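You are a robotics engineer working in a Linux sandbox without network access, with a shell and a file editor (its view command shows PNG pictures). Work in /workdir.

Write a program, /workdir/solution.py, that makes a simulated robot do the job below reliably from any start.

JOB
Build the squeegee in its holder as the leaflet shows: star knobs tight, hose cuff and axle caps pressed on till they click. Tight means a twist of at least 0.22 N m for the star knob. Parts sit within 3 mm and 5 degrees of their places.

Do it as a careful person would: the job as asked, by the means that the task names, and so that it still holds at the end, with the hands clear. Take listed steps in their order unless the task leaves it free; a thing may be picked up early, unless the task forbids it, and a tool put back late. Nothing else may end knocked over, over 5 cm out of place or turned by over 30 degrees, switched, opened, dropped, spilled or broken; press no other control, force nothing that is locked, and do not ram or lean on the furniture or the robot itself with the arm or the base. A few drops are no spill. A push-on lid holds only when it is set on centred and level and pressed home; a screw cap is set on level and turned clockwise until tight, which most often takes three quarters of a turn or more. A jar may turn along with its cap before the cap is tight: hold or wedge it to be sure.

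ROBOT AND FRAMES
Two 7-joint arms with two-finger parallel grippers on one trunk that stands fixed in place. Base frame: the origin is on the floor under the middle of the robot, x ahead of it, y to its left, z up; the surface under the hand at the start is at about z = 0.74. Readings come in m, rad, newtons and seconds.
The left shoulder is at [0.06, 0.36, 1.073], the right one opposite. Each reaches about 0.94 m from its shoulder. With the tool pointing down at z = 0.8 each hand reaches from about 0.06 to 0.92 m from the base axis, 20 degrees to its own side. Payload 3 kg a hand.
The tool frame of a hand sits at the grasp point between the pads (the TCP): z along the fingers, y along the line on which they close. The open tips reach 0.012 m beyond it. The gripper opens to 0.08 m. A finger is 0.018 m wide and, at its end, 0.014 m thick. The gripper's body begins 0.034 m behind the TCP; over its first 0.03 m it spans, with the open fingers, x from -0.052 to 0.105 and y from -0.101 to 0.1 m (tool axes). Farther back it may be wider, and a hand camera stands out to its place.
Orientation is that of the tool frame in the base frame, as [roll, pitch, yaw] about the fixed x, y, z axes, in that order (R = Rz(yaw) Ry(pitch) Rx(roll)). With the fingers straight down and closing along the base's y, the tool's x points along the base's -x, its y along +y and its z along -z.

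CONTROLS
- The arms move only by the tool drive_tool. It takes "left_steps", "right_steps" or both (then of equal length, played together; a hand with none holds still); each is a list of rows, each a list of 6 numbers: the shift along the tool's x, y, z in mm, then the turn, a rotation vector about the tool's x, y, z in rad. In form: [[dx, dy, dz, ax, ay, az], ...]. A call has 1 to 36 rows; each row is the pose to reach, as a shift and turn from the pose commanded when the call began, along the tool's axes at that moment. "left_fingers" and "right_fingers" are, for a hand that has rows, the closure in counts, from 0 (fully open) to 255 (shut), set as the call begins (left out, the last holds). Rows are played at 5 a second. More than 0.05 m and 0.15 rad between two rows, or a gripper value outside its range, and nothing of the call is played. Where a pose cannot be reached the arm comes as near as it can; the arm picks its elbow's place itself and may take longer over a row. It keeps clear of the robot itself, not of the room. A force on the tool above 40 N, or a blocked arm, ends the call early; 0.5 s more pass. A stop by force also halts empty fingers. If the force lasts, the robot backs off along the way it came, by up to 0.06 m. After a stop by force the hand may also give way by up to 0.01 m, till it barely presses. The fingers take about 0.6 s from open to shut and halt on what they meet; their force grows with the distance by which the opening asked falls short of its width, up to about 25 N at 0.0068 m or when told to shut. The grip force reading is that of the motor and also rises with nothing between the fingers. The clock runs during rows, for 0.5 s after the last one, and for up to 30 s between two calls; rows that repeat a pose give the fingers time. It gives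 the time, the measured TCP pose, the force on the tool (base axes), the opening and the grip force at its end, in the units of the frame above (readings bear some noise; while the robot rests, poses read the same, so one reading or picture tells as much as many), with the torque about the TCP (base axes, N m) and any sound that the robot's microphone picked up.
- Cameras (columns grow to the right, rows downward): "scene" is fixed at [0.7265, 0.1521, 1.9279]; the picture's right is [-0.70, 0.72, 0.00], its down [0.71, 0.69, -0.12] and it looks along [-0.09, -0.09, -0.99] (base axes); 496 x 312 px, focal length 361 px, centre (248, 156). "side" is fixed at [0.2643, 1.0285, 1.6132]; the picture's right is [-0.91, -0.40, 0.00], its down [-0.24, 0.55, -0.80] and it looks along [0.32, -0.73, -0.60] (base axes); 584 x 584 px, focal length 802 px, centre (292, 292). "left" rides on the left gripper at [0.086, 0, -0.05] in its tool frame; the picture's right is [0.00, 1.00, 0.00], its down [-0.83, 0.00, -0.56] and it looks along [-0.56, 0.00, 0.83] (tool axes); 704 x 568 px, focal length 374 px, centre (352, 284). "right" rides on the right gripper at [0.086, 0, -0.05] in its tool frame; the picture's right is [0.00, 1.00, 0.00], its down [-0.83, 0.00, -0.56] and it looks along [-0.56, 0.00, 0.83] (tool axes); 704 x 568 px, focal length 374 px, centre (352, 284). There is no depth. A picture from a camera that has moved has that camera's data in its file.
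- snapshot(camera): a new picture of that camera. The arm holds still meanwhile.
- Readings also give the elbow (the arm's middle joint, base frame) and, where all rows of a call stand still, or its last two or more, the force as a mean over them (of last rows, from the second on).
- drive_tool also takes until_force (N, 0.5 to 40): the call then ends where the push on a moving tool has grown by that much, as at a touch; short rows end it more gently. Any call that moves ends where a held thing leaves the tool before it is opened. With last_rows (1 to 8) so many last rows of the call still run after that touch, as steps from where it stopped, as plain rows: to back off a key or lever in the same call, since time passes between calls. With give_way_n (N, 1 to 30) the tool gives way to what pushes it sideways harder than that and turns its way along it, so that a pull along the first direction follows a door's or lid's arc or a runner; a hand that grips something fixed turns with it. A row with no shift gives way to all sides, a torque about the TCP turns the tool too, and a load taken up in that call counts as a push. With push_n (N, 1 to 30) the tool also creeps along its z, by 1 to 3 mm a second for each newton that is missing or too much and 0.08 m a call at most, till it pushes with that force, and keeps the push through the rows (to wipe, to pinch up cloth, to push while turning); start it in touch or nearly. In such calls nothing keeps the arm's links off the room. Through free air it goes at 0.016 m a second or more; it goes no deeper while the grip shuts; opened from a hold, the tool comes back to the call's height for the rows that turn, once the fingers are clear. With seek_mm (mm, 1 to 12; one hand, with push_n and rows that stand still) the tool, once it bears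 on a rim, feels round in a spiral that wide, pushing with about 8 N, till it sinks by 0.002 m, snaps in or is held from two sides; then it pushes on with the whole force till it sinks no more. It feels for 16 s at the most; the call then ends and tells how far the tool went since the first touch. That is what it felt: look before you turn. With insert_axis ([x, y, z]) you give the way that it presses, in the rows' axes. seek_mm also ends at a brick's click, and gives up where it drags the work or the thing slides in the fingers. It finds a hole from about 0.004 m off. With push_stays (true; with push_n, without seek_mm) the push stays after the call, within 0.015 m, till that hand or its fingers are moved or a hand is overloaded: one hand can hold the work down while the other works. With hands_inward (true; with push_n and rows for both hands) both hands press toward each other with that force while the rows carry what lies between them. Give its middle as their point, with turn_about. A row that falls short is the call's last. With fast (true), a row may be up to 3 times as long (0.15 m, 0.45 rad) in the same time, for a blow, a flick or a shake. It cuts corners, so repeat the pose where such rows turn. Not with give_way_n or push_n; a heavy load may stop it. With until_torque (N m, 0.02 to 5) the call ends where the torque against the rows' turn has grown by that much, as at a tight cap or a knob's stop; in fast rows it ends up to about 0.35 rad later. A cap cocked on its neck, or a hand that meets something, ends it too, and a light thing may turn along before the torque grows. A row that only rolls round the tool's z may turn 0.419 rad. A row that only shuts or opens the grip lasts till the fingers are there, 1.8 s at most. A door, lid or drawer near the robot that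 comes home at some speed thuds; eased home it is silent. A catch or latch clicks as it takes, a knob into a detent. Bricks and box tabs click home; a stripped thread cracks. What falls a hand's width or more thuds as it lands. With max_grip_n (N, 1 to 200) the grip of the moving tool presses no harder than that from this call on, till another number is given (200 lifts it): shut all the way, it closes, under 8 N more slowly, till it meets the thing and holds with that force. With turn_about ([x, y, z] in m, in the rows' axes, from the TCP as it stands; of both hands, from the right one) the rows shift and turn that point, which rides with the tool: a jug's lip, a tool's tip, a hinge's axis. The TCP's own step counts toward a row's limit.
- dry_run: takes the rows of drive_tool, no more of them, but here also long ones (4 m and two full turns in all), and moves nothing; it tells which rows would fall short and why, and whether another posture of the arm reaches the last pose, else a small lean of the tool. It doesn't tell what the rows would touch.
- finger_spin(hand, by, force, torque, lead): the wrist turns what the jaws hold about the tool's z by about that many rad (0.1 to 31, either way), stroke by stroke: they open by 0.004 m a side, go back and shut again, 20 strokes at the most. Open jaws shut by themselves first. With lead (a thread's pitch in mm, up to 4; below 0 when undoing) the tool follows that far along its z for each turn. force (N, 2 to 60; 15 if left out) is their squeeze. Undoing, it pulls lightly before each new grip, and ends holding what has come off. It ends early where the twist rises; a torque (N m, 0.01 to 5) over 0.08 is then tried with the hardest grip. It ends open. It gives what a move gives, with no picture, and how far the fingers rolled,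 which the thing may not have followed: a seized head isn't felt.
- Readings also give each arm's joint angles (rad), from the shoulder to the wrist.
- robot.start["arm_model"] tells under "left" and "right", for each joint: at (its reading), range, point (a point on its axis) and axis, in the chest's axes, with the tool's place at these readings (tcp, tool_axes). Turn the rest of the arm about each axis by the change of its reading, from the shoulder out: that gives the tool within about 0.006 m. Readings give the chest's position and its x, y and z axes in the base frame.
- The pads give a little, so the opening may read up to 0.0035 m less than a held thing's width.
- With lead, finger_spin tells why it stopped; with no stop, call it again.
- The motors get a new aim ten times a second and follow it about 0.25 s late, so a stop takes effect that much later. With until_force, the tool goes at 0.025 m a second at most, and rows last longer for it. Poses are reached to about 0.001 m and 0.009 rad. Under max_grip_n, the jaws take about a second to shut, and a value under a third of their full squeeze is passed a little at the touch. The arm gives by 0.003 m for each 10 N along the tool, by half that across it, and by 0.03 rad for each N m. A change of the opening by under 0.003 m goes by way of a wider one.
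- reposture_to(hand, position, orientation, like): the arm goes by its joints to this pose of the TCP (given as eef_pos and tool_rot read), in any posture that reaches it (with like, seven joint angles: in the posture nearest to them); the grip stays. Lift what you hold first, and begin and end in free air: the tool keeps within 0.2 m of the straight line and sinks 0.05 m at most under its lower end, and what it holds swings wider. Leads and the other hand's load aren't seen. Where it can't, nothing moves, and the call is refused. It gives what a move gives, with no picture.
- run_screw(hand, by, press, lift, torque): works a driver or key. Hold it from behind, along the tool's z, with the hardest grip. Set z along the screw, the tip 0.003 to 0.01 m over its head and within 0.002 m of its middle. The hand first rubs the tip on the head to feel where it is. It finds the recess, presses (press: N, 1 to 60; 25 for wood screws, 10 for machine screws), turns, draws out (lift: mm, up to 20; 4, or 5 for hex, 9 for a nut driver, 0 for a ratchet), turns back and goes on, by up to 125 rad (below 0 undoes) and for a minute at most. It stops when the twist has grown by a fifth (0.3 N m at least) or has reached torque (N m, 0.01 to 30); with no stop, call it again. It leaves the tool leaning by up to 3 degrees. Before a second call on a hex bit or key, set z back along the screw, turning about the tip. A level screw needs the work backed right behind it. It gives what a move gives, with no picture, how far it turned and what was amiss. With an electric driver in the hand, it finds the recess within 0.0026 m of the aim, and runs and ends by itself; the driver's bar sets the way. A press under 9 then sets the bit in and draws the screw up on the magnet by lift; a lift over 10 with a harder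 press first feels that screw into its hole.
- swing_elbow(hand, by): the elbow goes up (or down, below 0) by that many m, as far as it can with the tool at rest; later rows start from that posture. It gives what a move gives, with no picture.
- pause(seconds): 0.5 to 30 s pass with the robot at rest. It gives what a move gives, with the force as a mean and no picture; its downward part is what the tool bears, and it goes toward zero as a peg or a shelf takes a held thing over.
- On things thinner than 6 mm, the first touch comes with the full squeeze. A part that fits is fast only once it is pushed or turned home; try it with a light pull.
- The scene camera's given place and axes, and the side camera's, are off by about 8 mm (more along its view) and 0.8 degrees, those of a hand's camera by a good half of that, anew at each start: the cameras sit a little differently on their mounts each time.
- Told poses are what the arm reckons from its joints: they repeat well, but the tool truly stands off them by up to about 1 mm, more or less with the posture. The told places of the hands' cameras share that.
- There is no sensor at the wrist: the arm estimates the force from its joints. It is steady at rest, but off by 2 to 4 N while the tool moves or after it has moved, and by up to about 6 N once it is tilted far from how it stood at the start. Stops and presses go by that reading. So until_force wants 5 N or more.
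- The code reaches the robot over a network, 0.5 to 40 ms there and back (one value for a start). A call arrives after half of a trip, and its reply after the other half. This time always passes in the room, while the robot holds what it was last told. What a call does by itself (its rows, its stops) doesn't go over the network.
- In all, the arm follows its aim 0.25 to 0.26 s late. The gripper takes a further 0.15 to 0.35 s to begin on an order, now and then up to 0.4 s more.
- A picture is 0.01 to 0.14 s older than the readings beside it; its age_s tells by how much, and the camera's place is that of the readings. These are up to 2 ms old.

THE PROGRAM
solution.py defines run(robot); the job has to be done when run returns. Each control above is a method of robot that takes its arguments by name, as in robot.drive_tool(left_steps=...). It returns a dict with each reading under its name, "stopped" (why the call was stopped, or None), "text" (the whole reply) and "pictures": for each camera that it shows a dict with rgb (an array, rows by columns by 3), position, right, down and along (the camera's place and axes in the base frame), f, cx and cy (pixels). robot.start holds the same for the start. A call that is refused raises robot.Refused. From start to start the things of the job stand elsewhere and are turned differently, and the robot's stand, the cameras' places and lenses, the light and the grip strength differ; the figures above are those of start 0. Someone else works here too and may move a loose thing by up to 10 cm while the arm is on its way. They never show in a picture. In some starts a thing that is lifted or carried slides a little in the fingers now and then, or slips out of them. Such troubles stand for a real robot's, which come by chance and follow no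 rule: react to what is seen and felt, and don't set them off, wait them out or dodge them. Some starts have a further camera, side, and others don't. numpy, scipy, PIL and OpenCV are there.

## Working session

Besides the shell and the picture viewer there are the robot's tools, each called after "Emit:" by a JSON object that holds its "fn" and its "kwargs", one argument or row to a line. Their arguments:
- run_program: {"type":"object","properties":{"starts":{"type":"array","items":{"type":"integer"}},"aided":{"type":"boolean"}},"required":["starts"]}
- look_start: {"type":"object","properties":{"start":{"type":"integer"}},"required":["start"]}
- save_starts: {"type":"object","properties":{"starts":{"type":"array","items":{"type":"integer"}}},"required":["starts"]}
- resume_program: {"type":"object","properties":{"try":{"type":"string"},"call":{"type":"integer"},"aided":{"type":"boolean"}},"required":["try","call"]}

Start 0 reads:
t: 0.0
left_eef_pos: [0.5947, 0.2692, 1.05]
left_tool_rot: [-3.141, 0.0, 3.14]
left_ft_force: [0.0, 0.0, 0.0]
left_ft_torque: [0.0, 0.0, 0.0]
left_gripper_width: 0.0799
left_grip_force: 0.1
left_joint angles: [0.124, 0.005, 0.044, 2.119, 0.0, 1.019, 0.168]
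left_elbow: [0.143, 0.3461, 1.389]
right_eef_pos: [0.6094, -0.3176, 1.0939]
right_tool_rot: [-3.142, 0.0, 3.141]
right_ft_force: [0.0, 0.0, 0.0]
right_ft_torque: [0.0, 0.0, 0.0]
right_gripper_width: 0.0799
right_grip_force: 0.0
right_joint angles: [0.066, -0.005, 0.01, 2.016, 0.0, 1.133, 0.079]
right_elbow: [0.1401, -0.3541, 1.389]
chest position: [-0.0001, -0.0001, 1.0731]
chest axes: [[1.0, -0.0004, 0.0], [0.0004, 1.0, 0.0], [0.0, 0.0, 1.0]]
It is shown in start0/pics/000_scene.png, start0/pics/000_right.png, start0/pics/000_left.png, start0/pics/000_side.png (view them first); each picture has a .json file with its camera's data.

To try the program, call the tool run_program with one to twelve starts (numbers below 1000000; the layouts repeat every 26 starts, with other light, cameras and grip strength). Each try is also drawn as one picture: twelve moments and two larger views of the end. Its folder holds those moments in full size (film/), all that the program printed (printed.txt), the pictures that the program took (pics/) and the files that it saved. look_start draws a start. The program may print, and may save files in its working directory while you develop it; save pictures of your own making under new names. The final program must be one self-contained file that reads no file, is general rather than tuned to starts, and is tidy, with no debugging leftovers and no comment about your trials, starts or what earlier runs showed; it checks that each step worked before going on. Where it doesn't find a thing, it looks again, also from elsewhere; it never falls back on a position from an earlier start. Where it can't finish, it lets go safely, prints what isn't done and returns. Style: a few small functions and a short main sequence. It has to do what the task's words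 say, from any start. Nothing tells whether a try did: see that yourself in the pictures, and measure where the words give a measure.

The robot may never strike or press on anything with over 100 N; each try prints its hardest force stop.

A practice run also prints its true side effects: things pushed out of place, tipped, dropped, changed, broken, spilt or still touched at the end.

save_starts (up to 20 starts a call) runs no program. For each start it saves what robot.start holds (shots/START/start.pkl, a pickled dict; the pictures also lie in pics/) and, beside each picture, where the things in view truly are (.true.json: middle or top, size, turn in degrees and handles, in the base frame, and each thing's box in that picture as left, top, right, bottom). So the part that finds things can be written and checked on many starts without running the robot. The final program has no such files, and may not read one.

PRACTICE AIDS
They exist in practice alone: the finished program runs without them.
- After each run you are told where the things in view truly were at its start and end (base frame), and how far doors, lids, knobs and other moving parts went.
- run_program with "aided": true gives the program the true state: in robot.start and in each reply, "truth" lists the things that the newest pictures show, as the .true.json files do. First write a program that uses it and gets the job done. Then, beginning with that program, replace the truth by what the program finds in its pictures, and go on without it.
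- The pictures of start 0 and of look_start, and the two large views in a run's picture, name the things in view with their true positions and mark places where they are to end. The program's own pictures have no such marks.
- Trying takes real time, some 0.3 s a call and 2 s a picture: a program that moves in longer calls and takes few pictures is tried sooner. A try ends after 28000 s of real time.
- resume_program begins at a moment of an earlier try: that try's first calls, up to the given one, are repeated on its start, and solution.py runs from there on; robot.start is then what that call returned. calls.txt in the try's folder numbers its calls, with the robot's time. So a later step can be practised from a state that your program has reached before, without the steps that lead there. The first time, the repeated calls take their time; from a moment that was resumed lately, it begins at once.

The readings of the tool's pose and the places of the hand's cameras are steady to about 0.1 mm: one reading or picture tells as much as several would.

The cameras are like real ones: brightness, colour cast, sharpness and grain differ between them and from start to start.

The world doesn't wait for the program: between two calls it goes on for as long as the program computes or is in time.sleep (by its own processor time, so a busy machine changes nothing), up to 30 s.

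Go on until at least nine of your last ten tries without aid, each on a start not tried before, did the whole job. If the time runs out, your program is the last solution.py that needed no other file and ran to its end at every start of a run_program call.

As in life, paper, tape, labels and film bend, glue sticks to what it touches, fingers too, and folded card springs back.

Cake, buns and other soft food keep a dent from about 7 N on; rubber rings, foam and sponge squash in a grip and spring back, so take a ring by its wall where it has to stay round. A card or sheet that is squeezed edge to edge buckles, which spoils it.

```bash
cd /workdir; ls -laR . | head -50; for f in start0/pics/*.json; do echo $f; cat $f; echo; done; nproc; free -g; python3 -V
```

```text
.:
total 16
drwxr-xr-x  4 agent agent 4096 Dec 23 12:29 .
drwxr-xr-x 22 root  root  4096 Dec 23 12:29 ..
drwxr-xr-x  2 agent agent 4096 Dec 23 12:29 pics
drwxr-xr-x  3 agent agent 4096 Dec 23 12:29 start0

./pics:
total 8
drwxr-xr-x 2 agent agent 4096 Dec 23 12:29 .
drwxr-xr-x 4 agent agent 4096 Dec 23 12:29 ..

./start0:
total 12
drwxr-xr-x 3 agent agent 4096 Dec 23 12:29 .
drwxr-xr-x 4 agent agent 4096 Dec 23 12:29 ..
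drwxr-xr-x 2 agent agent 4096 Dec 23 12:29 pics

./start0/pics:
total 1896
drwxr-xr-x 2 agent agent   4096 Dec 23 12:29 .
drwxr-xr-x 3 agent agent   4096 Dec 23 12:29 ..
-rw-r--r-- 1 agent agent    193 Jan  1  1970 000_left.json
-rw-r--r-- 1 agent agent 531062 Jan  1  1970 000_left.png
-rw-r--r-- 1 agent agent    195 Jan  1  1970 000_right.json
-rw-r--r-- 1 agent agent 629964 Jan  1  1970 000_right.png
-rw-r--r-- 1 agent agent    197 Jan  1  1970 000_scene.json
-rw-r--r-- 1 agent agent 246087 Jan  1  1970 000_scene.png
-rw-r--r-- 1 agent agent    199 Jan  1  1970 000_side.json
-rw-r--r-- 1 agent agent 501271 Jan  1  1970 000_side.png
start0/pics/000_left.json
{"position": [0.5082, 0.2692, 1.1], "right": [0.0022, 1.0, 0.0007], "down": [0.8283, -0.0023, 0.5603], "along": [0.5603, -0.0007, -0.8283], "f": 373.5, "cx": 352.0, "cy": 284.0, "age_s": 0.087}
start0/pics/000_right.json
{"position": [0.5228, -0.3177, 1.1451], "right": [0.0016, 1.0, -0.0], "down": [0.8278, -0.0013, 0.5609], "along": [0.5609, -0.0009, -0.8278], "f": 373.5, "cx": 352.0, "cy": 284.0, "age_s": 0.108}
start0/pics/000_scene.json
{"position": [0.7265, 0.1521, 1.9279], "right": [-0.6956, 0.7185, 0.0], "down": [0.7128, 0.6901, -0.125], "along": [-0.0898, -0.0869, -0.9922], "f": 361.0, "cx": 248.0, "cy": 156.0, "age_s": 0.117}
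start0/pics/000_side.json
{"position": [0.2643, 1.0285, 1.6132], "right": [-0.9147, -0.4041, 0.0], "down": [-0.2428, 0.5495, -0.7994], "along": [0.3231, -0.7312, -0.6007], "f": 802.3, "cx": 292.0, "cy": 292.0, "age_s": 0.107}
2
               total        used        free      shared  buff/cache   available
Mem:               3           0           3           0           0           3
Swap:              0           0           0
Python 3.13.15
```

View /workdir/start0/pics/000_scene.png

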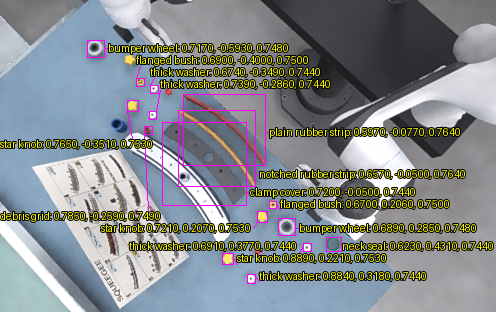

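View /workdir/start0/pics/000_right.png

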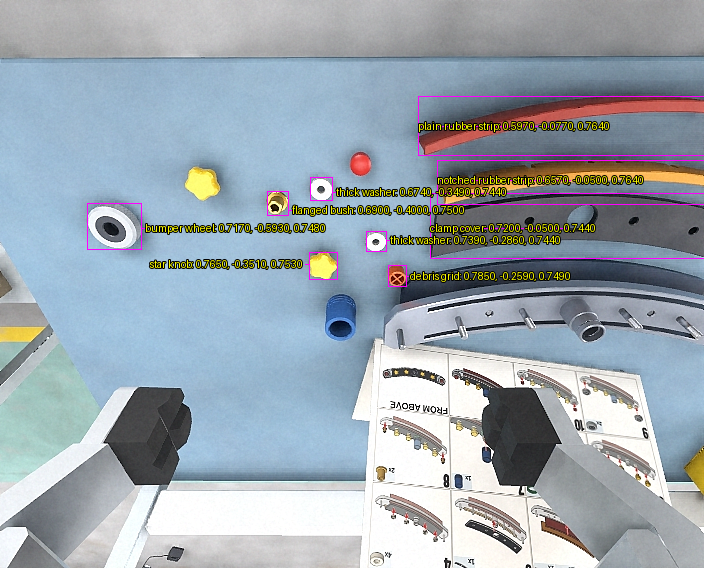

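View /workdir/start0/pics/000_left.png

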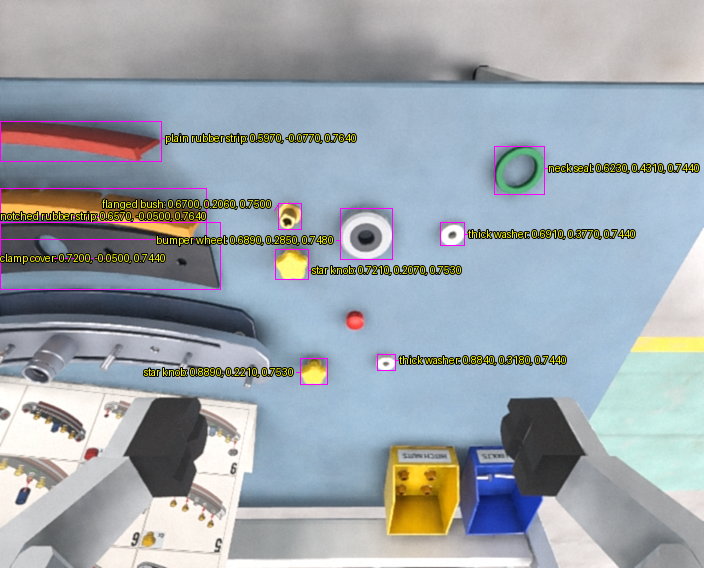

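View /workdir/start0/pics/000_side.png

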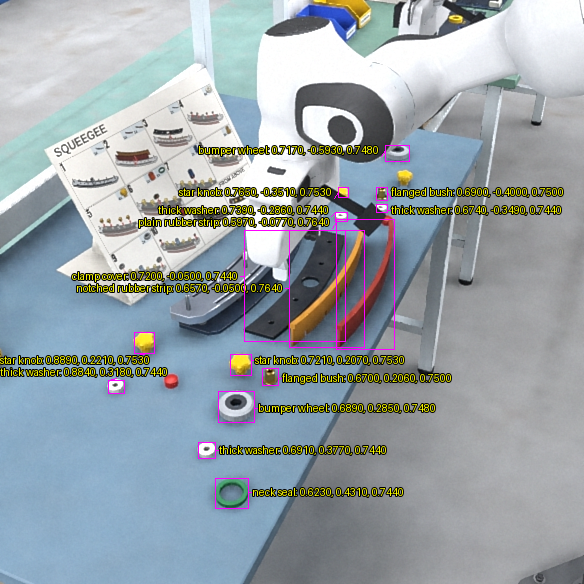

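Emit:
{"fn": "save_starts", "kwargs": {
  "starts": [0,1,2,3,4,5,6,7,8,9,10,11,12]
}}

```text
shots/0: start.pkl, pics/000_scene.true.json, pics/000_right.true.json, pics/000_left.true.json, pics/000_side.true.json
shots/1: start.pkl, pics/000_scene.true.json, pics/000_right.true.json, pics/000_left.true.json, pics/000_side.true.json
shots/2: start.pkl, pics/000_scene.true.json, pics/000_right.true.json, pics/000_left.true.json, pics/000_side.true.json
shots/3: start.pkl, pics/000_scene.true.json, pics/000_right.true.json, pics/000_left.true.json, pics/000_side.true.json
shots/4: start.pkl, pics/000_scene.true.json, pics/000_right.true.json, pics/000_left.true.json, pics/000_side.true.json
shots/5: start.pkl, pics/000_scene.true.json, pics/000_right.true.json, pics/000_left.true.json, pics/000_side.true.json
shots/6: start.pkl, pics/000_scene.true.json, pics/000_right.true.json, pics/000_left.true.json, pics/000_side.true.json
shots/7: start.pkl, pics/000_scene.true.json, pics/000_right.true.json, pics/000_left.true.json, pics/000_side.true.json
shots/8: start.pkl, pics/000_scene.true.json, pics/000_right.true.json, pics/000_left.true.json, pics/000_side.true.json
shots/9: start.pkl, pics/000_scene.true.json, pics/000_right.true.json, pics/000_left.true.json, pics/000_side.true.json
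shots/10: start.pkl, pics/000_scene.true.json, pics/000_right.true.json, pics/000_left.true.json, pics/000_side.true.json
shots/11: start.pkl, pics/000_scene.true.json, pics/000_right.true.json, pics/000_left.true.json, pics/000_side.true.json
shots/12: start.pkl, pics/000_scene.true.json, pics/000_right.true.json, pics/000_left.true.json, pics/000_side.true.json
```

Emit:
{"fn": "save_starts", "kwargs": {
  "starts": [13,14,15,16,17,18,19,20,21,22,23,24,25]
}}

```text
shots/13: start.pkl, pics/000_scene.true.json, pics/000_right.true.json, pics/000_left.true.json, pics/000_side.true.json
shots/14: start.pkl, pics/000_scene.true.json, pics/000_right.true.json, pics/000_left.true.json, pics/000_side.true.json
shots/15: start.pkl, pics/000_scene.true.json, pics/000_right.true.json, pics/000_left.true.json, pics/000_side.true.json
shots/16: start.pkl, pics/000_scene.true.json, pics/000_right.true.json, pics/000_left.true.json, pics/000_side.true.json
shots/17: start.pkl, pics/000_scene.true.json, pics/000_right.true.json, pics/000_left.true.json, pics/000_side.true.json
shots/18: start.pkl, pics/000_scene.true.json, pics/000_right.true.json, pics/000_left.true.json, pics/000_side.true.json
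shots/19: start.pkl, pics/000_scene.true.json, pics/000_right.true.json, pics/000_left.true.json, pics/000_side.true.json
shots/20: start.pkl, pics/000_scene.true.json, pics/000_right.true.json, pics/000_left.true.json, pics/000_side.true.json
shots/21: start.pkl, pics/000_scene.true.json, pics/000_right.true.json, pics/000_left.true.json, pics/000_side.true.json
shots/22: start.pkl, pics/000_scene.true.json, pics/000_right.true.json, pics/000_left.true.json, pics/000_side.true.json
shots/23: start.pkl, pics/000_scene.true.json, pics/000_right.true.json, pics/000_left.true.json, pics/000_side.true.json
shots/24: start.pkl, pics/000_scene.true.json, pics/000_right.true.json, pics/000_left.true.json, pics/000_side.true.json
shots/25: start.pkl, pics/000_scene.true.json, pics/000_right.true.json, pics/000_left.true.json, pics/000_side.true.json
```

```bash
cd /workdir; ls shots/0 shots/0/pics; cat shots/0/pics/000_scene.true.json; echo; python3 -c "
import pickle
s=pickle.load(open('shots/0/start.pkl','rb'))
for k,v in s.items():
    if k=='pictures':
        for c,p in v.items(): print(c,{a:(b if a!='rgb' else b.shape) for a,b in p.items()})
    else: print(k,':',str(v)[:1500])
"
```

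```text
shots/0:
pics
start.pkl

shots/0/pics:
000_left.json
000_left.png
000_left.true.json
000_right.json
000_right.png
000_right.true.json
000_scene.json
000_scene.png
000_scene.true.json
000_side.json
000_side.png
000_side.true.json
{"time_s": 0.0, "things": [{"name": "notched rubber strip", "centre": [0.657, -0.05, 0.764], "size": [0.34, 0.034, 0.049], "yaw": -90.0, "tilt": 0, "foot_top_z": [0.74, 0.789], "box": [178, 110, 255, 186]}, {"name": "plain rubber strip", "centre": [0.597, -0.077, 0.764], "size": [0.34, 0.034, 0.049], "yaw": -86.0, "tilt": 0, "foot_top_z": [0.74, 0.789], "box": [183, 94, 265, 165]}, {"name": "clamp cover", "centre": [0.72, -0.05, 0.744], "size": [0.336, 0.08, 0.009], "yaw": -90.0, "tilt": 0, "foot_top_z": [0.74, 0.749], "box": [162, 122, 246, 205]}, {"name": "thick washer", "centre": [0.884, 0.318, 0.744], "size": [0.024, 0.024, 0.008], "yaw": 49.0, "tilt": 0, "foot_top_z": [0.74, 0.748], "box": [247, 274, 255, 283]}, {"name": "thick washer", "centre": [0.691, 0.377, 0.744], "size": [0.024, 0.024, 0.008], "yaw": 38.0, "tilt": 0, "foot_top_z": [0.74, 0.748], "box": [303, 243, 311, 251]}, {"name": "thick washer", "centre": [0.739, -0.286, 0.744], "size": [0.024, 0.024, 0.008], "yaw": 111.0, "tilt": 0, "foot_top_z": [0.74, 0.748], "box": [149, 111, 156, 119]}, {"name": "thick washer", "centre": [0.674, -0.349, 0.744], "size": [0.024, 0.024, 0.008], "yaw": 84.0, "tilt": 0, "foot_top_z": [0.74, 0.748], "box": [150, 85, 158, 93]}, {"name": "flanged bush", "centre": [0.67, 0.206, 0.75], "size": [0.024, 0.024, 0.021], "yaw": 164.0, "tilt": 0, "foot_top_z": [0.74, 0.761], "box": [269, 201, 276, 208]}, {"name": "bumper wheel", "centre": [0.689, 0.285, 0.748], "size": [0.054, 0.054, 0.017], "yaw": 15.0, "tilt": 0, "foot_top_z": [0.74, 0.757], "box":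 [278, 218, 295, 235]}, {"name": "flanged bush", "centre": [0.69, -0.4, 0.75], "size": [0.024, 0.024, 0.021], "yaw": 142.0, "tilt": 0, "foot_top_z": [0.74, 0.761], "box": [136, 78, 144, 86]}, {"name": "bumper wheel", "centre": [0.717, -0.593, 0.748], "size": [0.054, 0.054, 0.017], "yaw": -27.0, "tilt": 0, "foot_top_z": [0.74, 0.757], "box": [87, 40, 104, 57]}, {"name": "neck seal", "centre": [0.623, 0.431, 0.744], "size": [0.045, 0.045, 0.008], "yaw": 15.0, "tilt": 0, "foot_top_z": [0.74, 0.748], "box": [326, 237, 341, 251]}, {"name": "debris grid", "centre": [0.785, -0.259, 0.749], "size": [0.022, 0.022, 0.018], "yaw": 41.0, "tilt": 0, "foot_top_z": [0.74, 0.758], "box": [144, 126, 152, 134]}, {"name": "star knob", "centre": [0.721, 0.207, 0.753], "size": [0.035, 0.035, 0.026], "yaw": -178.0, "tilt": 0, "foot_top_z": [0.74, 0.766], "box": [257, 211, 267, 222]}, {"name": "star knob", "centre": [0.889, 0.221, 0.753], "size": [0.035, 0.035, 0.026], "yaw": 33.0, "tilt": 0, "foot_top_z": [0.74, 0.766], "box": [222, 253, 233, 264]}, {"name": "star knob", "centre": [0.765, -0.351, 0.753], "size": [0.035, 0.035, 0.026], "yaw": -51.0, "tilt": 0, "foot_top_z": [0.74, 0.766], "box": [127, 100, 138, 111]}]}
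stopped : None
text : t: 0.0
left_eef_pos: [0.5947, 0.2692, 1.05]
left_tool_rot: [-3.141, 0.0, 3.14]
left_ft_force: [0.0, 0.0, 0.0]
left_ft_torque: [0.0, 0.0, 0.0]
left_gripper_width: 0.0799
left_grip_force: 0.1
left_joint angles: [0.124, 0.005, 0.044, 2.119, 0.0, 1.019, 0.168]
left_elbow: [0.143, 0.3461, 1.389]
right_eef_pos: [0.6094, -0.3176, 1.0939]
right_tool_rot: [-3.142, 0.0, 3.141]
right_ft_force: [0.0, 0.0, 0.0]
right_ft_torque: [0.0, 0.0, 0.0]
right_gripper_width: 0.0799
right_grip_force: 0.0
right_joint angles: [0.066, -0.005, 0.01, 2.016, 0.0, 1.133, 0.079]
right_elbow: [0.1401, -0.3541, 1.389]
chest position: [-0.0001, -0.0001, 1.0731]
chest axes: [[1.0, -0.0004, 0.0], [0.0004, 1.0, 0.0], [0.0, 0.0, 1.0]]
t : 0.0
left_eef_pos : [0.5947, 0.2692, 1.05]
left_tool_rot : [-3.141, 0.0, 3.14]
left_ft_force : [0.0, 0.0, 0.0]
left_ft_torque : [0.0, 0.0, 0.0]
left_gripper_width : 0.0799
left_grip_force : 0.1
left_joint angles : [0.124, 0.005, 0.044, 2.119, 0.0, 1.019, 0.168]
left_elbow : [0.143, 0.3461, 1.389]
right_eef_pos : [0.6094, -0.3176, 1.0939]
right_tool_rot : [-3.142, 0.0, 3.141]
right_ft_force : [0.0, 0.0, 0.0]
right_ft_torque : [0.0, 0.0, 0.0]
right_gripper_width : 0.0799
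right_grip_force : 0.0
right_joint angles : [0.066, -0.005, 0.01, 2.016, 0.0, 1.133, 0.079]
right_elbow : [0.1401, -0.3541, 1.389]
chest position : [-0.0001, -0.0001, 1.0731]
chest axes : [[1.0, -0.0004, 0.0], [0.0004, 1.0, 0.0], [0.0, 0.0, 1.0]]
scene {'position': array([0.7265, 0.1521, 1.9279]), 'right': array([-0.6956,  0.7185,  0.    ]), 'down': array([ 0.7128,  0.6901, -0.125 ]), 'along': array([-0.0898, -0.0869, -0.9922]), 'f': 361.0, 'cx': 248.0, 'cy': 156.0, 'age_s': 0.117, 'rgb': (312, 496, 3)}
right {'position': array([ 0.5228, -0.3177,  1.1451]), 'right': array([ 0.0016,  1.    , -0.    ]), 'down': array([ 0.8278, -0.0013,  0.5609]), 'along': array([ 0.5609, -0.0009, -0.8278]), 'f': 373.5, 'cx': 352.0, 'cy': 284.0, 'age_s': 0.108, 'rgb': (568, 704, 3)}
left {'position': array([0.5082, 0.2692, 1.1   ]), 'right': array([2.2e-03, 1.0e+00, 7.0e-04]), 'down': array([ 0.8283, -0.0023,  0.5603]), 'along': array([ 5.603e-01, -7.000e-04, -8.283e-01]), 'f': 373.5, 'cx': 352.0, 'cy': 284.0, 'age_s': 0.087, 'rgb': (568, 704, 3)}
side {'position': array([0.2643, 1.0285, 1.6132]), 'right': array([-0.9147, -0.4041,  0.    ]), 'down': array([-0.2428,  0.5495, -0.7994]), 'along': array([ 0.3231, -0.7312, -0.6007]), 'f': 802.3, 'cx': 292.0, 'cy': 292.0, 'age_s': 0.107, 'rgb': (584, 584, 3)}
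arm_model : {'left': {'at': [0.12392, 0.00559, 0.04416, 2.11813, -0.00035, 1.01875, 0.16738], 'range': [[-2.86234, 2.86234], [-1.72788, 1.72788], [-2.86234, 2.86234], [0.10472, 3.03687], [-2.86234, 2.86234], [-0.57596, 3.12414], [-3.64774, 2.07694]], 'point': [[0.06, 0.36, 0.0], [0.06, 0.36, 0.0], [0.0617, 0.3598, 0.316], [0.1431, 0.346, 0.3155], [0.508, 0.2841, 0.1841], [0.508, 0.2841, 0.1841], [0.5946, 0.2693, 0.077]], 'axis': [[0.0, 0.0, -1.0], [0.1236, 0.9923, 0.0], [-0.0055, 0.0007, -1.0], [0.1673, 0.9859, -0.0002], [-0.839, 0.1425, 0.5251], [0.1674, 0.9859, 0.0001], [0.0008, -0.0002, 1.0]], 'slides': [False, False, False, False, False, False, False], 'tcp': [0.5946, 0.2694, -0.023], 'tool_axes': [[-1.0, 0.0009, 0.0008], [0.0009, 1.0, 0.0002], [-0.0008, 0.0002, -1.0]]}, 'right': {'at': [0.0665, -0.00576, 0.01082, 2.01568, -0.00035, 1.13202, 0.07784], 'range': [[-2.86234, 2.86234], [-1.72788, 1.72788], [-2.86234, 2.86234], [0.10472, 3.03687], [-2.86234, 2.86234], [-0.57596, 3.12414], [-3.64774, 2.07694]], 'point': [[0.06, -0.36, 0.0], [0.06, -0.36, 0.0], [0.0582, -0.3601, 0.316], [0.1404, -0.3538, 0.3165], [0.5219, -0.3242, 0.2279], [0.5219, -0.3242, 0.2279], [0.6096, -0.3175, 0.1209]], 'axis': [[0.0, 0.0, 1.0], [-0.0664, 0.9978, 0.0], [-0.0058, -0.0004, 1.0], [-0.0772, 0.997, -0.0001], [0.9024, 0.0699, -0.4251], [-0.0774, 0.997, -0.0004], [-0.0002, -0.0004, -1.0]], 'slides': [False, False, False, False, False, False, False], 'tcp': [0.6096, -0.3175, 0.0209], 'tool_axes': [[-1.0, 0.0
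```

```bash
cd /workdir; cat > /tmp/l.py <<'E'
import json,glob,sys
for s in range(26):
    d={}
    for f in glob.glob(f'shots/{s}/pics/*.true.json'):
        j=json.load(open(f))
        for t in j['things']:
            d[(t['name'],tuple(t['centre']))]=t
        extra=[k for k in j if k not in('time_s','things')]
        if extra: print(extra)
    names={}
    for (n,c),t in d.items(): names.setdefault(n,[]).append(t)
    if s<2:
        for n,l in names.items():
            for t in l: print(s,{k:v for k,v in t.items() if k!='box'})
    else: print(s,{n:len(l) for n,l in sorted(names.items())})
E
python3 /tmp/l.py | cut -c1-330 | sed 's/'"'"'//g'
```

```text
0 {name: notched rubber strip, centre: [0.657, -0.05, 0.764], size: [0.34, 0.034, 0.049], yaw: -90.0, tilt: 0, foot_top_z: [0.74, 0.789]}
0 {name: plain rubber strip, centre: [0.597, -0.077, 0.764], size: [0.34, 0.034, 0.049], yaw: -86.0, tilt: 0, foot_top_z: [0.74, 0.789]}
0 {name: clamp cover, centre: [0.72, -0.05, 0.744], size: [0.336, 0.08, 0.009], yaw: -90.0, tilt: 0, foot_top_z: [0.74, 0.749]}
0 {name: thick washer, centre: [0.884, 0.318, 0.744], size: [0.024, 0.024, 0.008], yaw: 49.0, tilt: 0, foot_top_z: [0.74, 0.748]}
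0 {name: thick washer, centre: [0.691, 0.377, 0.744], size: [0.024, 0.024, 0.008], yaw: 38.0, tilt: 0, foot_top_z: [0.74, 0.748]}
0 {name: thick washer, centre: [0.739, -0.286, 0.744], size: [0.024, 0.024, 0.008], yaw: 111.0, tilt: 0, foot_top_z: [0.74, 0.748]}
0 {name: thick washer, centre: [0.674, -0.349, 0.744], size: [0.024, 0.024, 0.008], yaw: 84.0, tilt: 0, foot_top_z: [0.74, 0.748]}
0 {name: flanged bush, centre: [0.67, 0.206, 0.75], size: [0.024, 0.024, 0.021], yaw: 164.0, tilt: 0, foot_top_z: [0.74, 0.761]}
0 {name: flanged bush, centre: [0.69, -0.4, 0.75], size: [0.024, 0.024, 0.021], yaw: 142.0, tilt: 0, foot_top_z: [0.74, 0.761]}
0 {name: bumper wheel, centre: [0.689, 0.285, 0.748], size: [0.054, 0.054, 0.017], yaw: 15.0, tilt: 0, foot_top_z: [0.74, 0.757]}
0 {name: bumper wheel, centre: [0.717, -0.593, 0.748], size: [0.054, 0.054, 0.017], yaw: -27.0, tilt: 0, foot_top_z: [0.74, 0.757]}
0 {name: neck seal, centre: [0.623, 0.431, 0.744], size: [0.045, 0.045, 0.008], yaw: 15.0, tilt: 0, foot_top_z: [0.74, 0.748]}
0 {name: debris grid, centre: [0.785, -0.259, 0.749], size: [0.022, 0.022, 0.018], yaw: 41.0, tilt: 0, foot_top_z: [0.74, 0.758]}
0 {name: star knob, centre: [0.721, 0.207, 0.753], size: [0.035, 0.035, 0.026], yaw: -178.0, tilt: 0, foot_top_z: [0.74, 0.766]}
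0 {name: star knob, centre: [0.889, 0.221, 0.753], size: [0.035, 0.035, 0.026], yaw: 33.0, tilt: 0, foot_top_z: [0.74, 0.766]}
0 {name: star knob, centre: [0.765, -0.351, 0.753], size: [0.035, 0.035, 0.026], yaw: -51.0, tilt: 0, foot_top_z: [0.74, 0.766]}
1 {name: notched rubber strip, centre: [0.657, -0.077, 0.764], size: [0.34, 0.034, 0.049], yaw: -90.0, tilt: 0, foot_top_z: [0.74, 0.789]}
1 {name: plain rubber strip, centre: [0.602, -0.032, 0.764], size: [0.34, 0.034, 0.049], yaw: -89.0, tilt: 0, foot_top_z: [0.74, 0.789]}
1 {name: clamp cover, centre: [0.733, -0.053, 0.744], size: [0.336, 0.08, 0.009], yaw: -89.0, tilt: 0, foot_top_z: [0.74, 0.749]}
1 {name: thick washer, centre: [0.625, 0.424, 0.744], size: [0.024, 0.024, 0.008], yaw: 2.0, tilt: 0, foot_top_z: [0.74, 0.748]}
1 {name: thick washer, centre: [0.683, 0.204, 0.744], size: [0.024, 0.024, 0.008], yaw: 137.0, tilt: 0, foot_top_z: [0.74, 0.748]}
1 {name: thick washer, centre: [0.777, -0.271, 0.744], size: [0.024, 0.024, 0.008], yaw: -158.0, tilt: 0, foot_top_z: [0.74, 0.748]}
1 {name: thick washer, centre: [0.676, -0.482, 0.744], size: [0.024, 0.024, 0.008], yaw: 13.0, tilt: 0, foot_top_z: [0.74, 0.748]}
1 {name: flanged bush, centre: [0.652, 0.484, 0.75], size: [0.024, 0.024, 0.021], yaw: -83.0, tilt: 0, foot_top_z: [0.74, 0.761]}
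1 {name: flanged bush, centre: [0.861, -0.319, 0.75], size: [0.024, 0.024, 0.021], yaw: 39.0, tilt: 0, foot_top_z: [0.74, 0.761]}
1 {name: bumper wheel, centre: [0.762, 0.2, 0.748], size: [0.054, 0.054, 0.017], yaw: 156.0, tilt: 0, foot_top_z: [0.74, 0.757]}
1 {name: bumper wheel, centre: [0.669, -0.398, 0.748], size: [0.054, 0.054, 0.017], yaw: -109.0, tilt: 0, foot_top_z: [0.74, 0.757]}
1 {name: neck seal, centre: [0.641, 0.276, 0.744], size: [0.045, 0.045, 0.008], yaw: 59.0, tilt: 0, foot_top_z: [0.74, 0.748]}
1 {name: debris grid, centre: [0.83, -0.427, 0.749], size: [0.022, 0.022, 0.018], yaw: 103.0, tilt: 0, foot_top_z: [0.74, 0.758]}
1 {name: star knob, centre: [0.626, 0.207, 0.753], size: [0.035, 0.035, 0.026], yaw: -76.0, tilt: 0, foot_top_z: [0.74, 0.766]}
1 {name: star knob, centre: [0.724, 0.29, 0.753], size: [0.035, 0.035, 0.026], yaw: 113.0, tilt: 0, foot_top_z: [0.74, 0.766]}
1 {name: star knob, centre: [0.725, -0.304, 0.753], size: [0.035, 0.035, 0.026], yaw: -93.0, tilt: 0, foot_top_z: [0.74, 0.766]}
2 {bumper wheel: 2, clamp cover: 1, debris grid: 1, flanged bush: 2, neck seal: 1, notched rubber strip: 1, plain rubber strip: 1, star knob: 3, thick washer: 4}
3 {bumper wheel: 2, clamp cover: 1, debris grid: 1, flanged bush: 2, neck seal: 1, notched rubber strip: 1, plain rubber strip: 1, star knob: 3, thick washer: 4}
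4 {bumper wheel: 2, clamp cover: 1, debris grid: 1, flanged bush: 2, neck seal: 1, notched rubber strip: 1, plain rubber strip: 1, star knob: 3, thick washer: 4}
5 {bumper wheel: 2, clamp cover: 1, debris grid: 1, flanged bush: 2, neck seal: 1, notched rubber strip: 1, plain rubber strip: 1, star knob: 3, thick washer: 4}
6 {bumper wheel: 2, clamp cover: 1, debris grid: 1, flanged bush: 2, neck seal: 1, notched rubber strip: 1, plain rubber strip: 1, star knob: 3, thick washer: 4}
7 {bumper wheel: 2, clamp cover: 1, debris grid: 1, flanged bush: 2, neck seal: 1, notched rubber strip: 1, plain rubber strip: 1, star knob: 3, thick washer: 4}
8 {bumper wheel: 2, clamp cover: 1, debris grid: 1, flanged bush: 2, neck seal: 1, notched rubber strip: 1, plain rubber strip: 1, star knob: 3, thick washer: 4}
9 {bumper wheel: 2, clamp cover: 1, debris grid: 1, flanged bush: 2, neck seal: 1, notched rubber strip: 1, plain rubber strip: 1, star knob: 3, thick washer: 4}
10 {bumper wheel: 2, clamp cover: 1, debris grid: 1, flanged bush: 2, neck seal: 1, notched rubber strip: 1, plain rubber strip: 1, star knob: 3, thick washer: 4}
11 {bumper wheel: 2, clamp cover: 1, debris grid: 1, flanged bush: 2, neck seal: 1, notched rubber strip: 1, plain rubber strip: 1, star knob: 3, thick washer: 4}
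12 {bumper wheel: 2, clamp cover: 1, debris grid: 1, flanged bush: 2, neck seal: 1, notched rubber strip: 1, plain rubber strip: 1, star knob: 3, thick washer: 4}
13 {bumper wheel: 2, clamp cover: 1, debris grid: 1, flanged bush: 2, neck seal: 1, notched rubber strip: 1, plain rubber strip: 1, star knob: 3, thick washer: 4}
14 {bumper wheel: 2, clamp cover: 1, debris grid: 1, flanged bush: 2, neck seal: 1, notched rubber strip: 1, plain rubber strip: 1, star knob: 3, thick washer: 4}
15 {bumper wheel: 2, clamp cover: 1, debris grid: 1, flanged bush: 2, neck seal: 1, notched rubber strip: 1, plain rubber strip: 1, star knob: 3, thick washer: 4}
16 {bumper wheel: 2, clamp cover: 1, debris grid: 1, flanged bush: 2, neck seal: 1, notched rubber strip: 1, plain rubber strip: 1, star knob: 3, thick washer: 4}
17 {bumper wheel: 2, clamp cover: 1, debris grid: 1, flanged bush: 2, neck seal: 1, notched rubber strip: 1, plain rubber strip: 1, star knob: 3, thick washer: 4}
18 {bumper wheel: 2, clamp cover: 1, debris grid: 1, flanged bush: 2, neck seal: 1, notched rubber strip: 1, plain rubber strip: 1, star knob: 3, thick washer: 4}
19 {bumper wheel: 2, clamp cover: 1, debris grid: 1, flanged bush: 2, neck seal: 1, notched rubber strip: 1, plain rubber strip: 1, star knob: 3, thick washer: 4}
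20 {bumper wheel: 2, clamp cover: 1, debris grid: 1, flanged bush: 2, neck seal: 1, notched rubber strip: 1, plain rubber strip: 1, star knob: 3, thick washer: 4}
21 {bumper wheel: 2, clamp cover: 1, debris grid: 1, flanged bush: 2, neck seal: 1, notched rubber strip: 1, plain rubber strip: 1, star knob: 3, thick washer: 4}
22 {bumper wheel: 2, clamp cover: 1, debris grid: 1, flanged bush: 2, neck seal: 1, notched rubber strip: 1, plain rubber strip: 1, star knob: 3, thick washer: 4}
23 {bumper wheel: 2, clamp cover: 1, debris grid: 1, flanged bush: 2, neck seal: 1, notched rubber strip: 1, plain rubber strip: 1, star knob: 3, thick washer: 4}
24 {bumper wheel: 2, clamp cover: 1, debris grid: 1, flanged bush: 2, neck seal: 1, notched rubber strip: 1, plain rubber strip: 1, star knob: 3, thick washer: 4}
25 {bumper wheel: 2, clamp cover: 1, debris grid: 1, flanged bush: 2, neck seal: 1, notched rubber strip: 1, plain rubber strip: 1, star knob: 3, thick washer: 4}
```

```bash
cd /workdir; python3 -c "
from PIL import Image
a=Image.open('shots/0/pics/000_side.png').crop((40,60,280,300)).resize((1200,1200),Image.LANCZOS); a.save('/tmp/a.png')"
```

```text
(no output)
```

View /tmp/a.png

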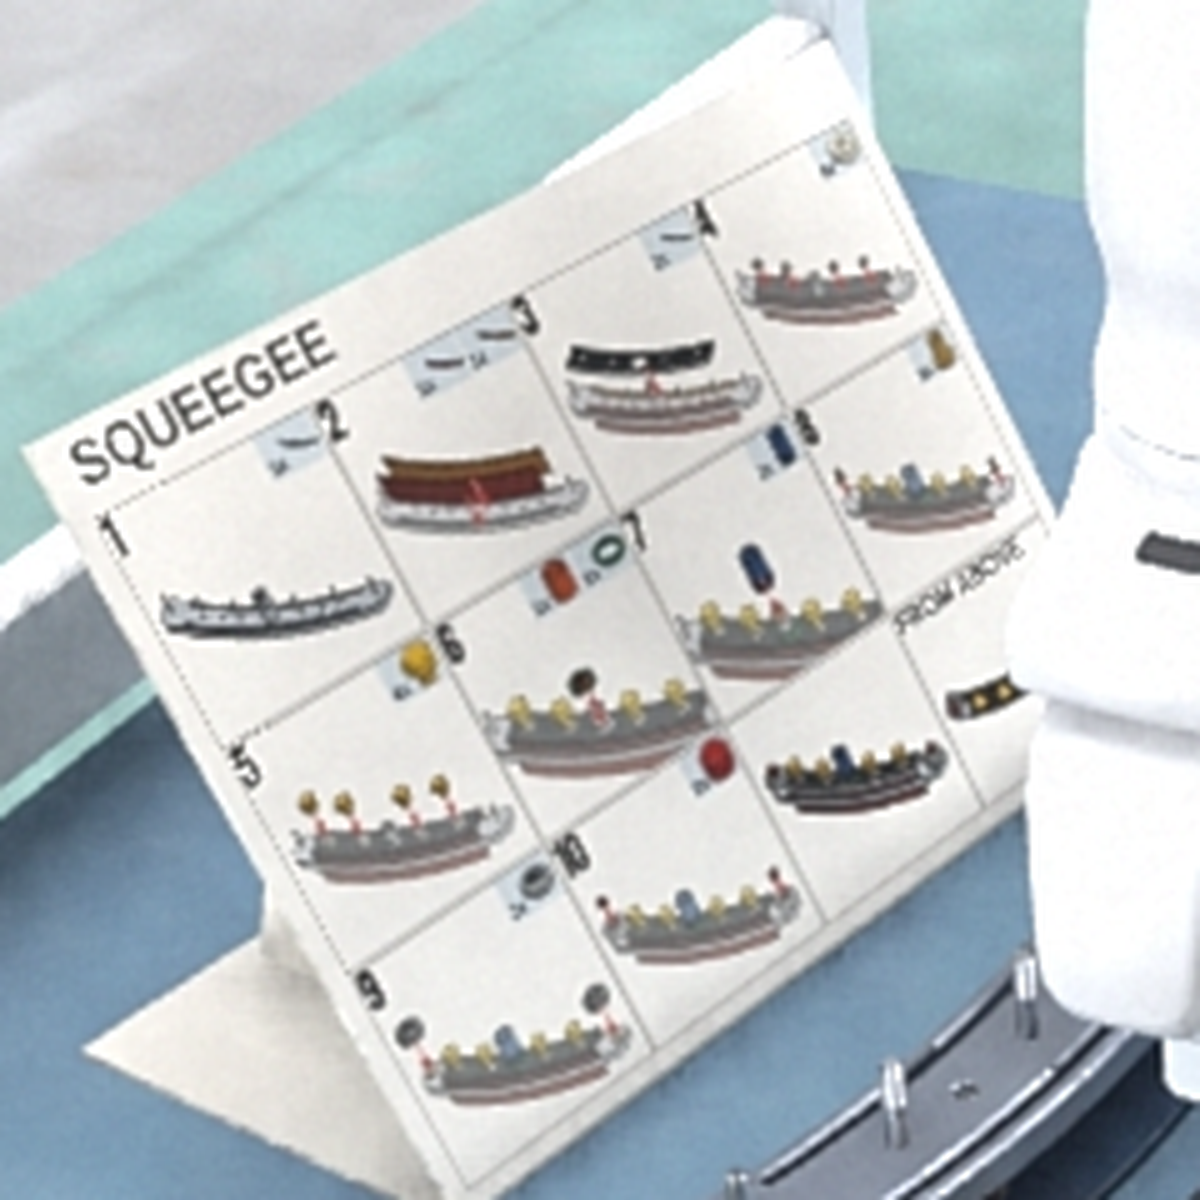

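```bash
cd /workdir; cat > /tmp/m.py <<'E'
from PIL import Image
import sys
def mosaic(files,cols,out,scale=1.0):
    ims=[Image.open(f).convert('RGB') for f in files]
    w=max(i.width for i in ims);h=max(i.height for i in ims)
    w=int(w*scale);h=int(h*scale)
    rows=(len(ims)+cols-1)//cols
    m=Image.new('RGB',(w*cols,h*rows))
    for k,i in enumerate(ims): m.paste(i.resize((int(i.width*scale),int(i.height*scale)),Image.LANCZOS),((k%cols)*w,(k//cols)*h))
    m.save(out)
if __name__=='__main__':
    mosaic(sys.argv[4:],int(sys.argv[1]),sys.argv[3],float(sys.argv[2]))
E
mkdir -p tools; cp /tmp/m.py tools/m.py; python3 tools/m.py 3 1 /tmp/a.png $(for s in 1 2 3 4 5 6 7 8 9 10 11 12; do echo shots/$s/pics/000_scene.png; done)
python3 - <<'E'
import json,glob,pickle,numpy as np
for s in range(26):
    d={}
    for f in glob.glob(f'shots/{s}/pics/*.true.json'):
        for t in json.load(open(f))['things']: d[(t['name'],tuple(t['centre']))]=t
    st=pickle.load(open(f'shots/{s}/start.pkl','rb'))
    o=[]
    for n in ['notched rubber strip','plain rubber strip','clamp cover']:
        t=[t for (a,c),t in d.items() if a==n][0]; o.append((t['centre'][:2],t['yaw']))
    P=np.array([c for (a,c) in d if 'strip' not in a and 'cover' not in a])
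    print(s,o,P[:,0].min(),P[:,0].max(),P[:,1].min(),P[:,1].max(),t['foot_top_z'][0],st['left_eef_pos'],st['right_eef_pos'], np.round(st['chest position'],3),[round(p['f']) for p in st['pictures'].values()])
E
```

```text
0 [([0.657, -0.05], -90.0), ([0.597, -0.077], -86.0), ([0.72, -0.05], -90.0)] 0.623 0.889 -0.593 0.431 0.74 [0.5947, 0.2692, 1.05] [0.6094, -0.3176, 1.0939] [-0.    -0.     1.073] [361, 374, 374, 802]
1 [([0.657, -0.077], -90.0), ([0.602, -0.032], -89.0), ([0.733, -0.053], -89.0)] 0.625 0.861 -0.482 0.484 0.74 [0.4988, 0.1914, 1.0938] [0.4929, -0.3112, 1.0725] [0.    0.    1.073] [429, 374, 374, 742]
2 [([0.657, 0.05], -90.0), ([0.602, 0.009], -89.0), ([0.732, 0.05], -89.0)] 0.614 0.863 -0.469 0.517 0.74 [0.6235, 0.3111, 1.0656] [0.5632, -0.1931, 1.0826] [0.    0.    1.073] [409, 374, 374, 802]
3 [([0.657, 0.1], -90.0), ([0.612, 0.1], -90.0), ([0.736, 0.115], -90.0)] 0.565 0.917 -0.272 0.494 0.74 [0.5083, 0.254, 1.1192] [0.6573, -0.1861, 1.0826] [-0.     0.     1.073] [374, 374, 374, 565]
4 [([0.7, 0.014], -90.0), ([0.641, 0.001], -87.0), ([0.783, -0.016], -91.0)] 0.643 0.842 -0.408 0.426 0.74 [0.5964, 0.245, 1.1086] [0.5577, -0.1981, 1.0303] [-0.     0.     1.073] [429, 374, 374, 802]
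5 [([0.65, 0.165], -90.0), ([0.592, 0.146], -88.0), ([0.732, 0.158], -93.0)] 0.575 0.9 -0.34 0.58 0.74 [0.4637, 0.3347, 1.052] [0.4065, -0.0564, 1.068] [0.    0.    1.073] [429, 374, 374, 670]
6 [([0.657, -0.05], -90.0), ([0.595, -0.013], -87.0), ([0.738, -0.1], -87.0)] 0.599 0.889 -0.428 0.411 0.74 [0.5708, 0.1843, 1.0628] [0.5491, -0.3217, 1.0933] [-0.    -0.     1.073] [348, 374, 374, 609]
7 [([0.657, 0.0], -90.0), ([0.603, 0.0], -91.0), ([0.72, 0.0], -90.0)] 0.59 0.898 -0.55 0.501 0.74 [0.5176, 0.2104, 1.0777] [0.5889, -0.2386, 1.0424] [-0.     0.     1.073] [350, 374, 374, 643]
8 [([0.657, -0.05], -90.0), ([0.603, -0.059], -93.0), ([0.72, -0.05], -90.0)] 0.591 0.913 -0.523 0.341 0.74 [0.6183, 0.1801, 1.1237] [0.6032, -0.3008, 1.0637] [ 0.    -0.     1.073] [334, 374, 374, 783]
9 [([0.657, 0.05], -90.0), ([0.612, 0.05], -90.0), ([0.72, 0.05], -90.0)] 0.565 0.939 -0.297 0.543 0.74 [0.5611, 0.3487, 1.1145] [0.578, -0.2317, 1.0251] [ 0.    -0.     1.073] [372, 374, 374, 802]
10 [([0.657, 0.05], -90.0), ([0.588, 0.049], -98.0), ([0.734, 0.048], -91.0)] 0.599 0.878 -0.399 0.559 0.74 [0.5926, 0.2607, 1.1255] [0.5105, -0.2508, 1.0874] [0.    0.    1.073] [427, 374, 374, 802]
11 [([0.657, 0.05], -90.0), ([0.602, 0.059], -92.0), ([0.72, 0.05], -90.0)] 0.581 0.893 -0.466 0.469 0.74 [0.6009, 0.2413, 1.077] [0.5753, -0.2169, 1.0945] [ 0.    -0.     1.073] [316, 374, 374, 802]
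12 [([0.707, 0.05], -90.0), ([0.639, 0.037], -88.0), ([0.779, 0.048], -89.0)] 0.656 0.881 -0.518 0.451 0.74 [0.5444, 0.2112, 1.0761] [0.5538, -0.1559, 1.1111] [ 0.    -0.     1.073] [368, 374, 374, 582]
13 [([0.707, 0.0], -90.0), ([0.662, 0.0], -90.0), ([0.788, 0.011], -94.0)] 0.648 0.866 -0.414 0.45 0.74 [0.499, 0.1669, 1.0697] [0.6057, -0.2217, 1.1039] [-0.    -0.     1.073] [330, 374, 374, 802]
14 [([0.655, 0.064], -90.0), ([0.595, 0.055], -87.0), ([0.731, 0.041], -91.0)] 0.603 0.881 -0.42 0.567 0.74 [0.6251, 0.2759, 1.0375] [0.4698, -0.2217, 1.1227] [-0.    -0.     1.073] [356, 374, 374, 524]
15 [([0.657, -0.05], -90.0), ([0.612, -0.05], -90.0), ([0.737, -0.03], -91.0)] 0.566 0.92 -0.549 0.406 0.74 [0.5227, 0.1922, 1.0451] [0.5674, -0.2946, 1.0394] [0.    0.    1.073] [302, 374, 374, 802]
16 [([0.653, -0.081], -90.0), ([0.594, -0.095], -92.0), ([0.72, -0.05], -90.0)] 0.587 0.892 -0.479 0.438 0.74 [0.6143, 0.2289, 1.0721] [0.4934, -0.2988, 1.0725] [0.    0.    1.073] [380, 374, 374, 635]
17 [([0.657, 0.15], -90.0), ([0.612, 0.15], -90.0), ([0.74, 0.144], -87.0)] 0.568 0.891 -0.288 0.617 0.74 [0.4659, 0.2452, 1.0562] [0.5175, -0.1582, 1.1005] [-0.     0.     1.073] [418, 374, 374, 790]
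18 [([0.655, 0.063], -89.0), ([0.575, 0.063], -90.0), ([0.72, 0.05], -90.0)] 0.621 0.841 -0.39 0.581 0.74 [0.6049, 0.254, 1.0674] [0.6186, -0.1376, 1.0505] [-0.     0.     1.073] [394, 374, 374, 589]
19 [([0.707, 0.0], -90.0), ([0.662, 0.0], -90.0), ([0.792, -0.012], -91.0)] 0.62 0.896 -0.509 0.387 0.74 [0.515, 0.1884, 1.017] [0.4984, -0.2373, 1.0355] [0.    0.    1.073] [341, 374, 374, 751]
20 [([0.657, 0.05], -90.0), ([0.612, 0.05], -90.0), ([0.732, 0.097], -91.0)] 0.564 0.935 -0.394 0.548 0.74 [0.5471, 0.238, 1.1198] [0.5973, -0.2231, 1.0926] [-0.     0.     1.073] [429, 374, 374, 734]
21 [([0.657, 0.05], -90.0), ([0.589, -0.053], -89.0), ([0.726, 0.062], -90.0)] 0.598 0.901 -0.425 0.577 0.74 [0.5832, 0.2436, 1.0333] [0.4885, -0.1903, 1.0318] [0.    0.    1.073] [325, 374, 374, 567]
22 [([0.657, 0.1], -90.0), ([0.612, 0.1], -90.0), ([0.73, 0.084], -89.0)] 0.57 0.929 -0.241 0.499 0.74 [0.5204, 0.2732, 1.0448] [0.6092, -0.2254, 1.0481] [0.    0.    1.073] [429, 374, 374, 765]
23 [([0.657, 0.1], -90.0), ([0.612, 0.1], -90.0), ([0.732, 0.136], -91.0)] 0.566 0.839 -0.362 0.607 0.74 [0.6055, 0.3402, 1.1113] [0.541, -0.1343, 1.119] [ 0.    -0.     1.073] [382, 374, 374, 596]
24 [([0.707, 0.15], -90.0), ([0.662, 0.15], -90.0), ([0.781, 0.159], -91.0)] 0.63 0.92 -0.3 0.598 0.74 [0.4557, 0.2449, 1.0653] [0.6005, -0.1231, 1.0498] [-0.    -0.     1.073] [363, 374, 374, 802]
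25 [([0.657, 0.0], -90.0), ([0.59, 0.021], -90.0), ([0.72, 0.0], -90.0)] 0.62 0.868 -0.457 0.434 0.74 [0.5445, 0.175, 1.0365] [0.5106, -0.255, 1.0609] [ 0.    -0.     1.073] [429, 374, 374, 770]
```

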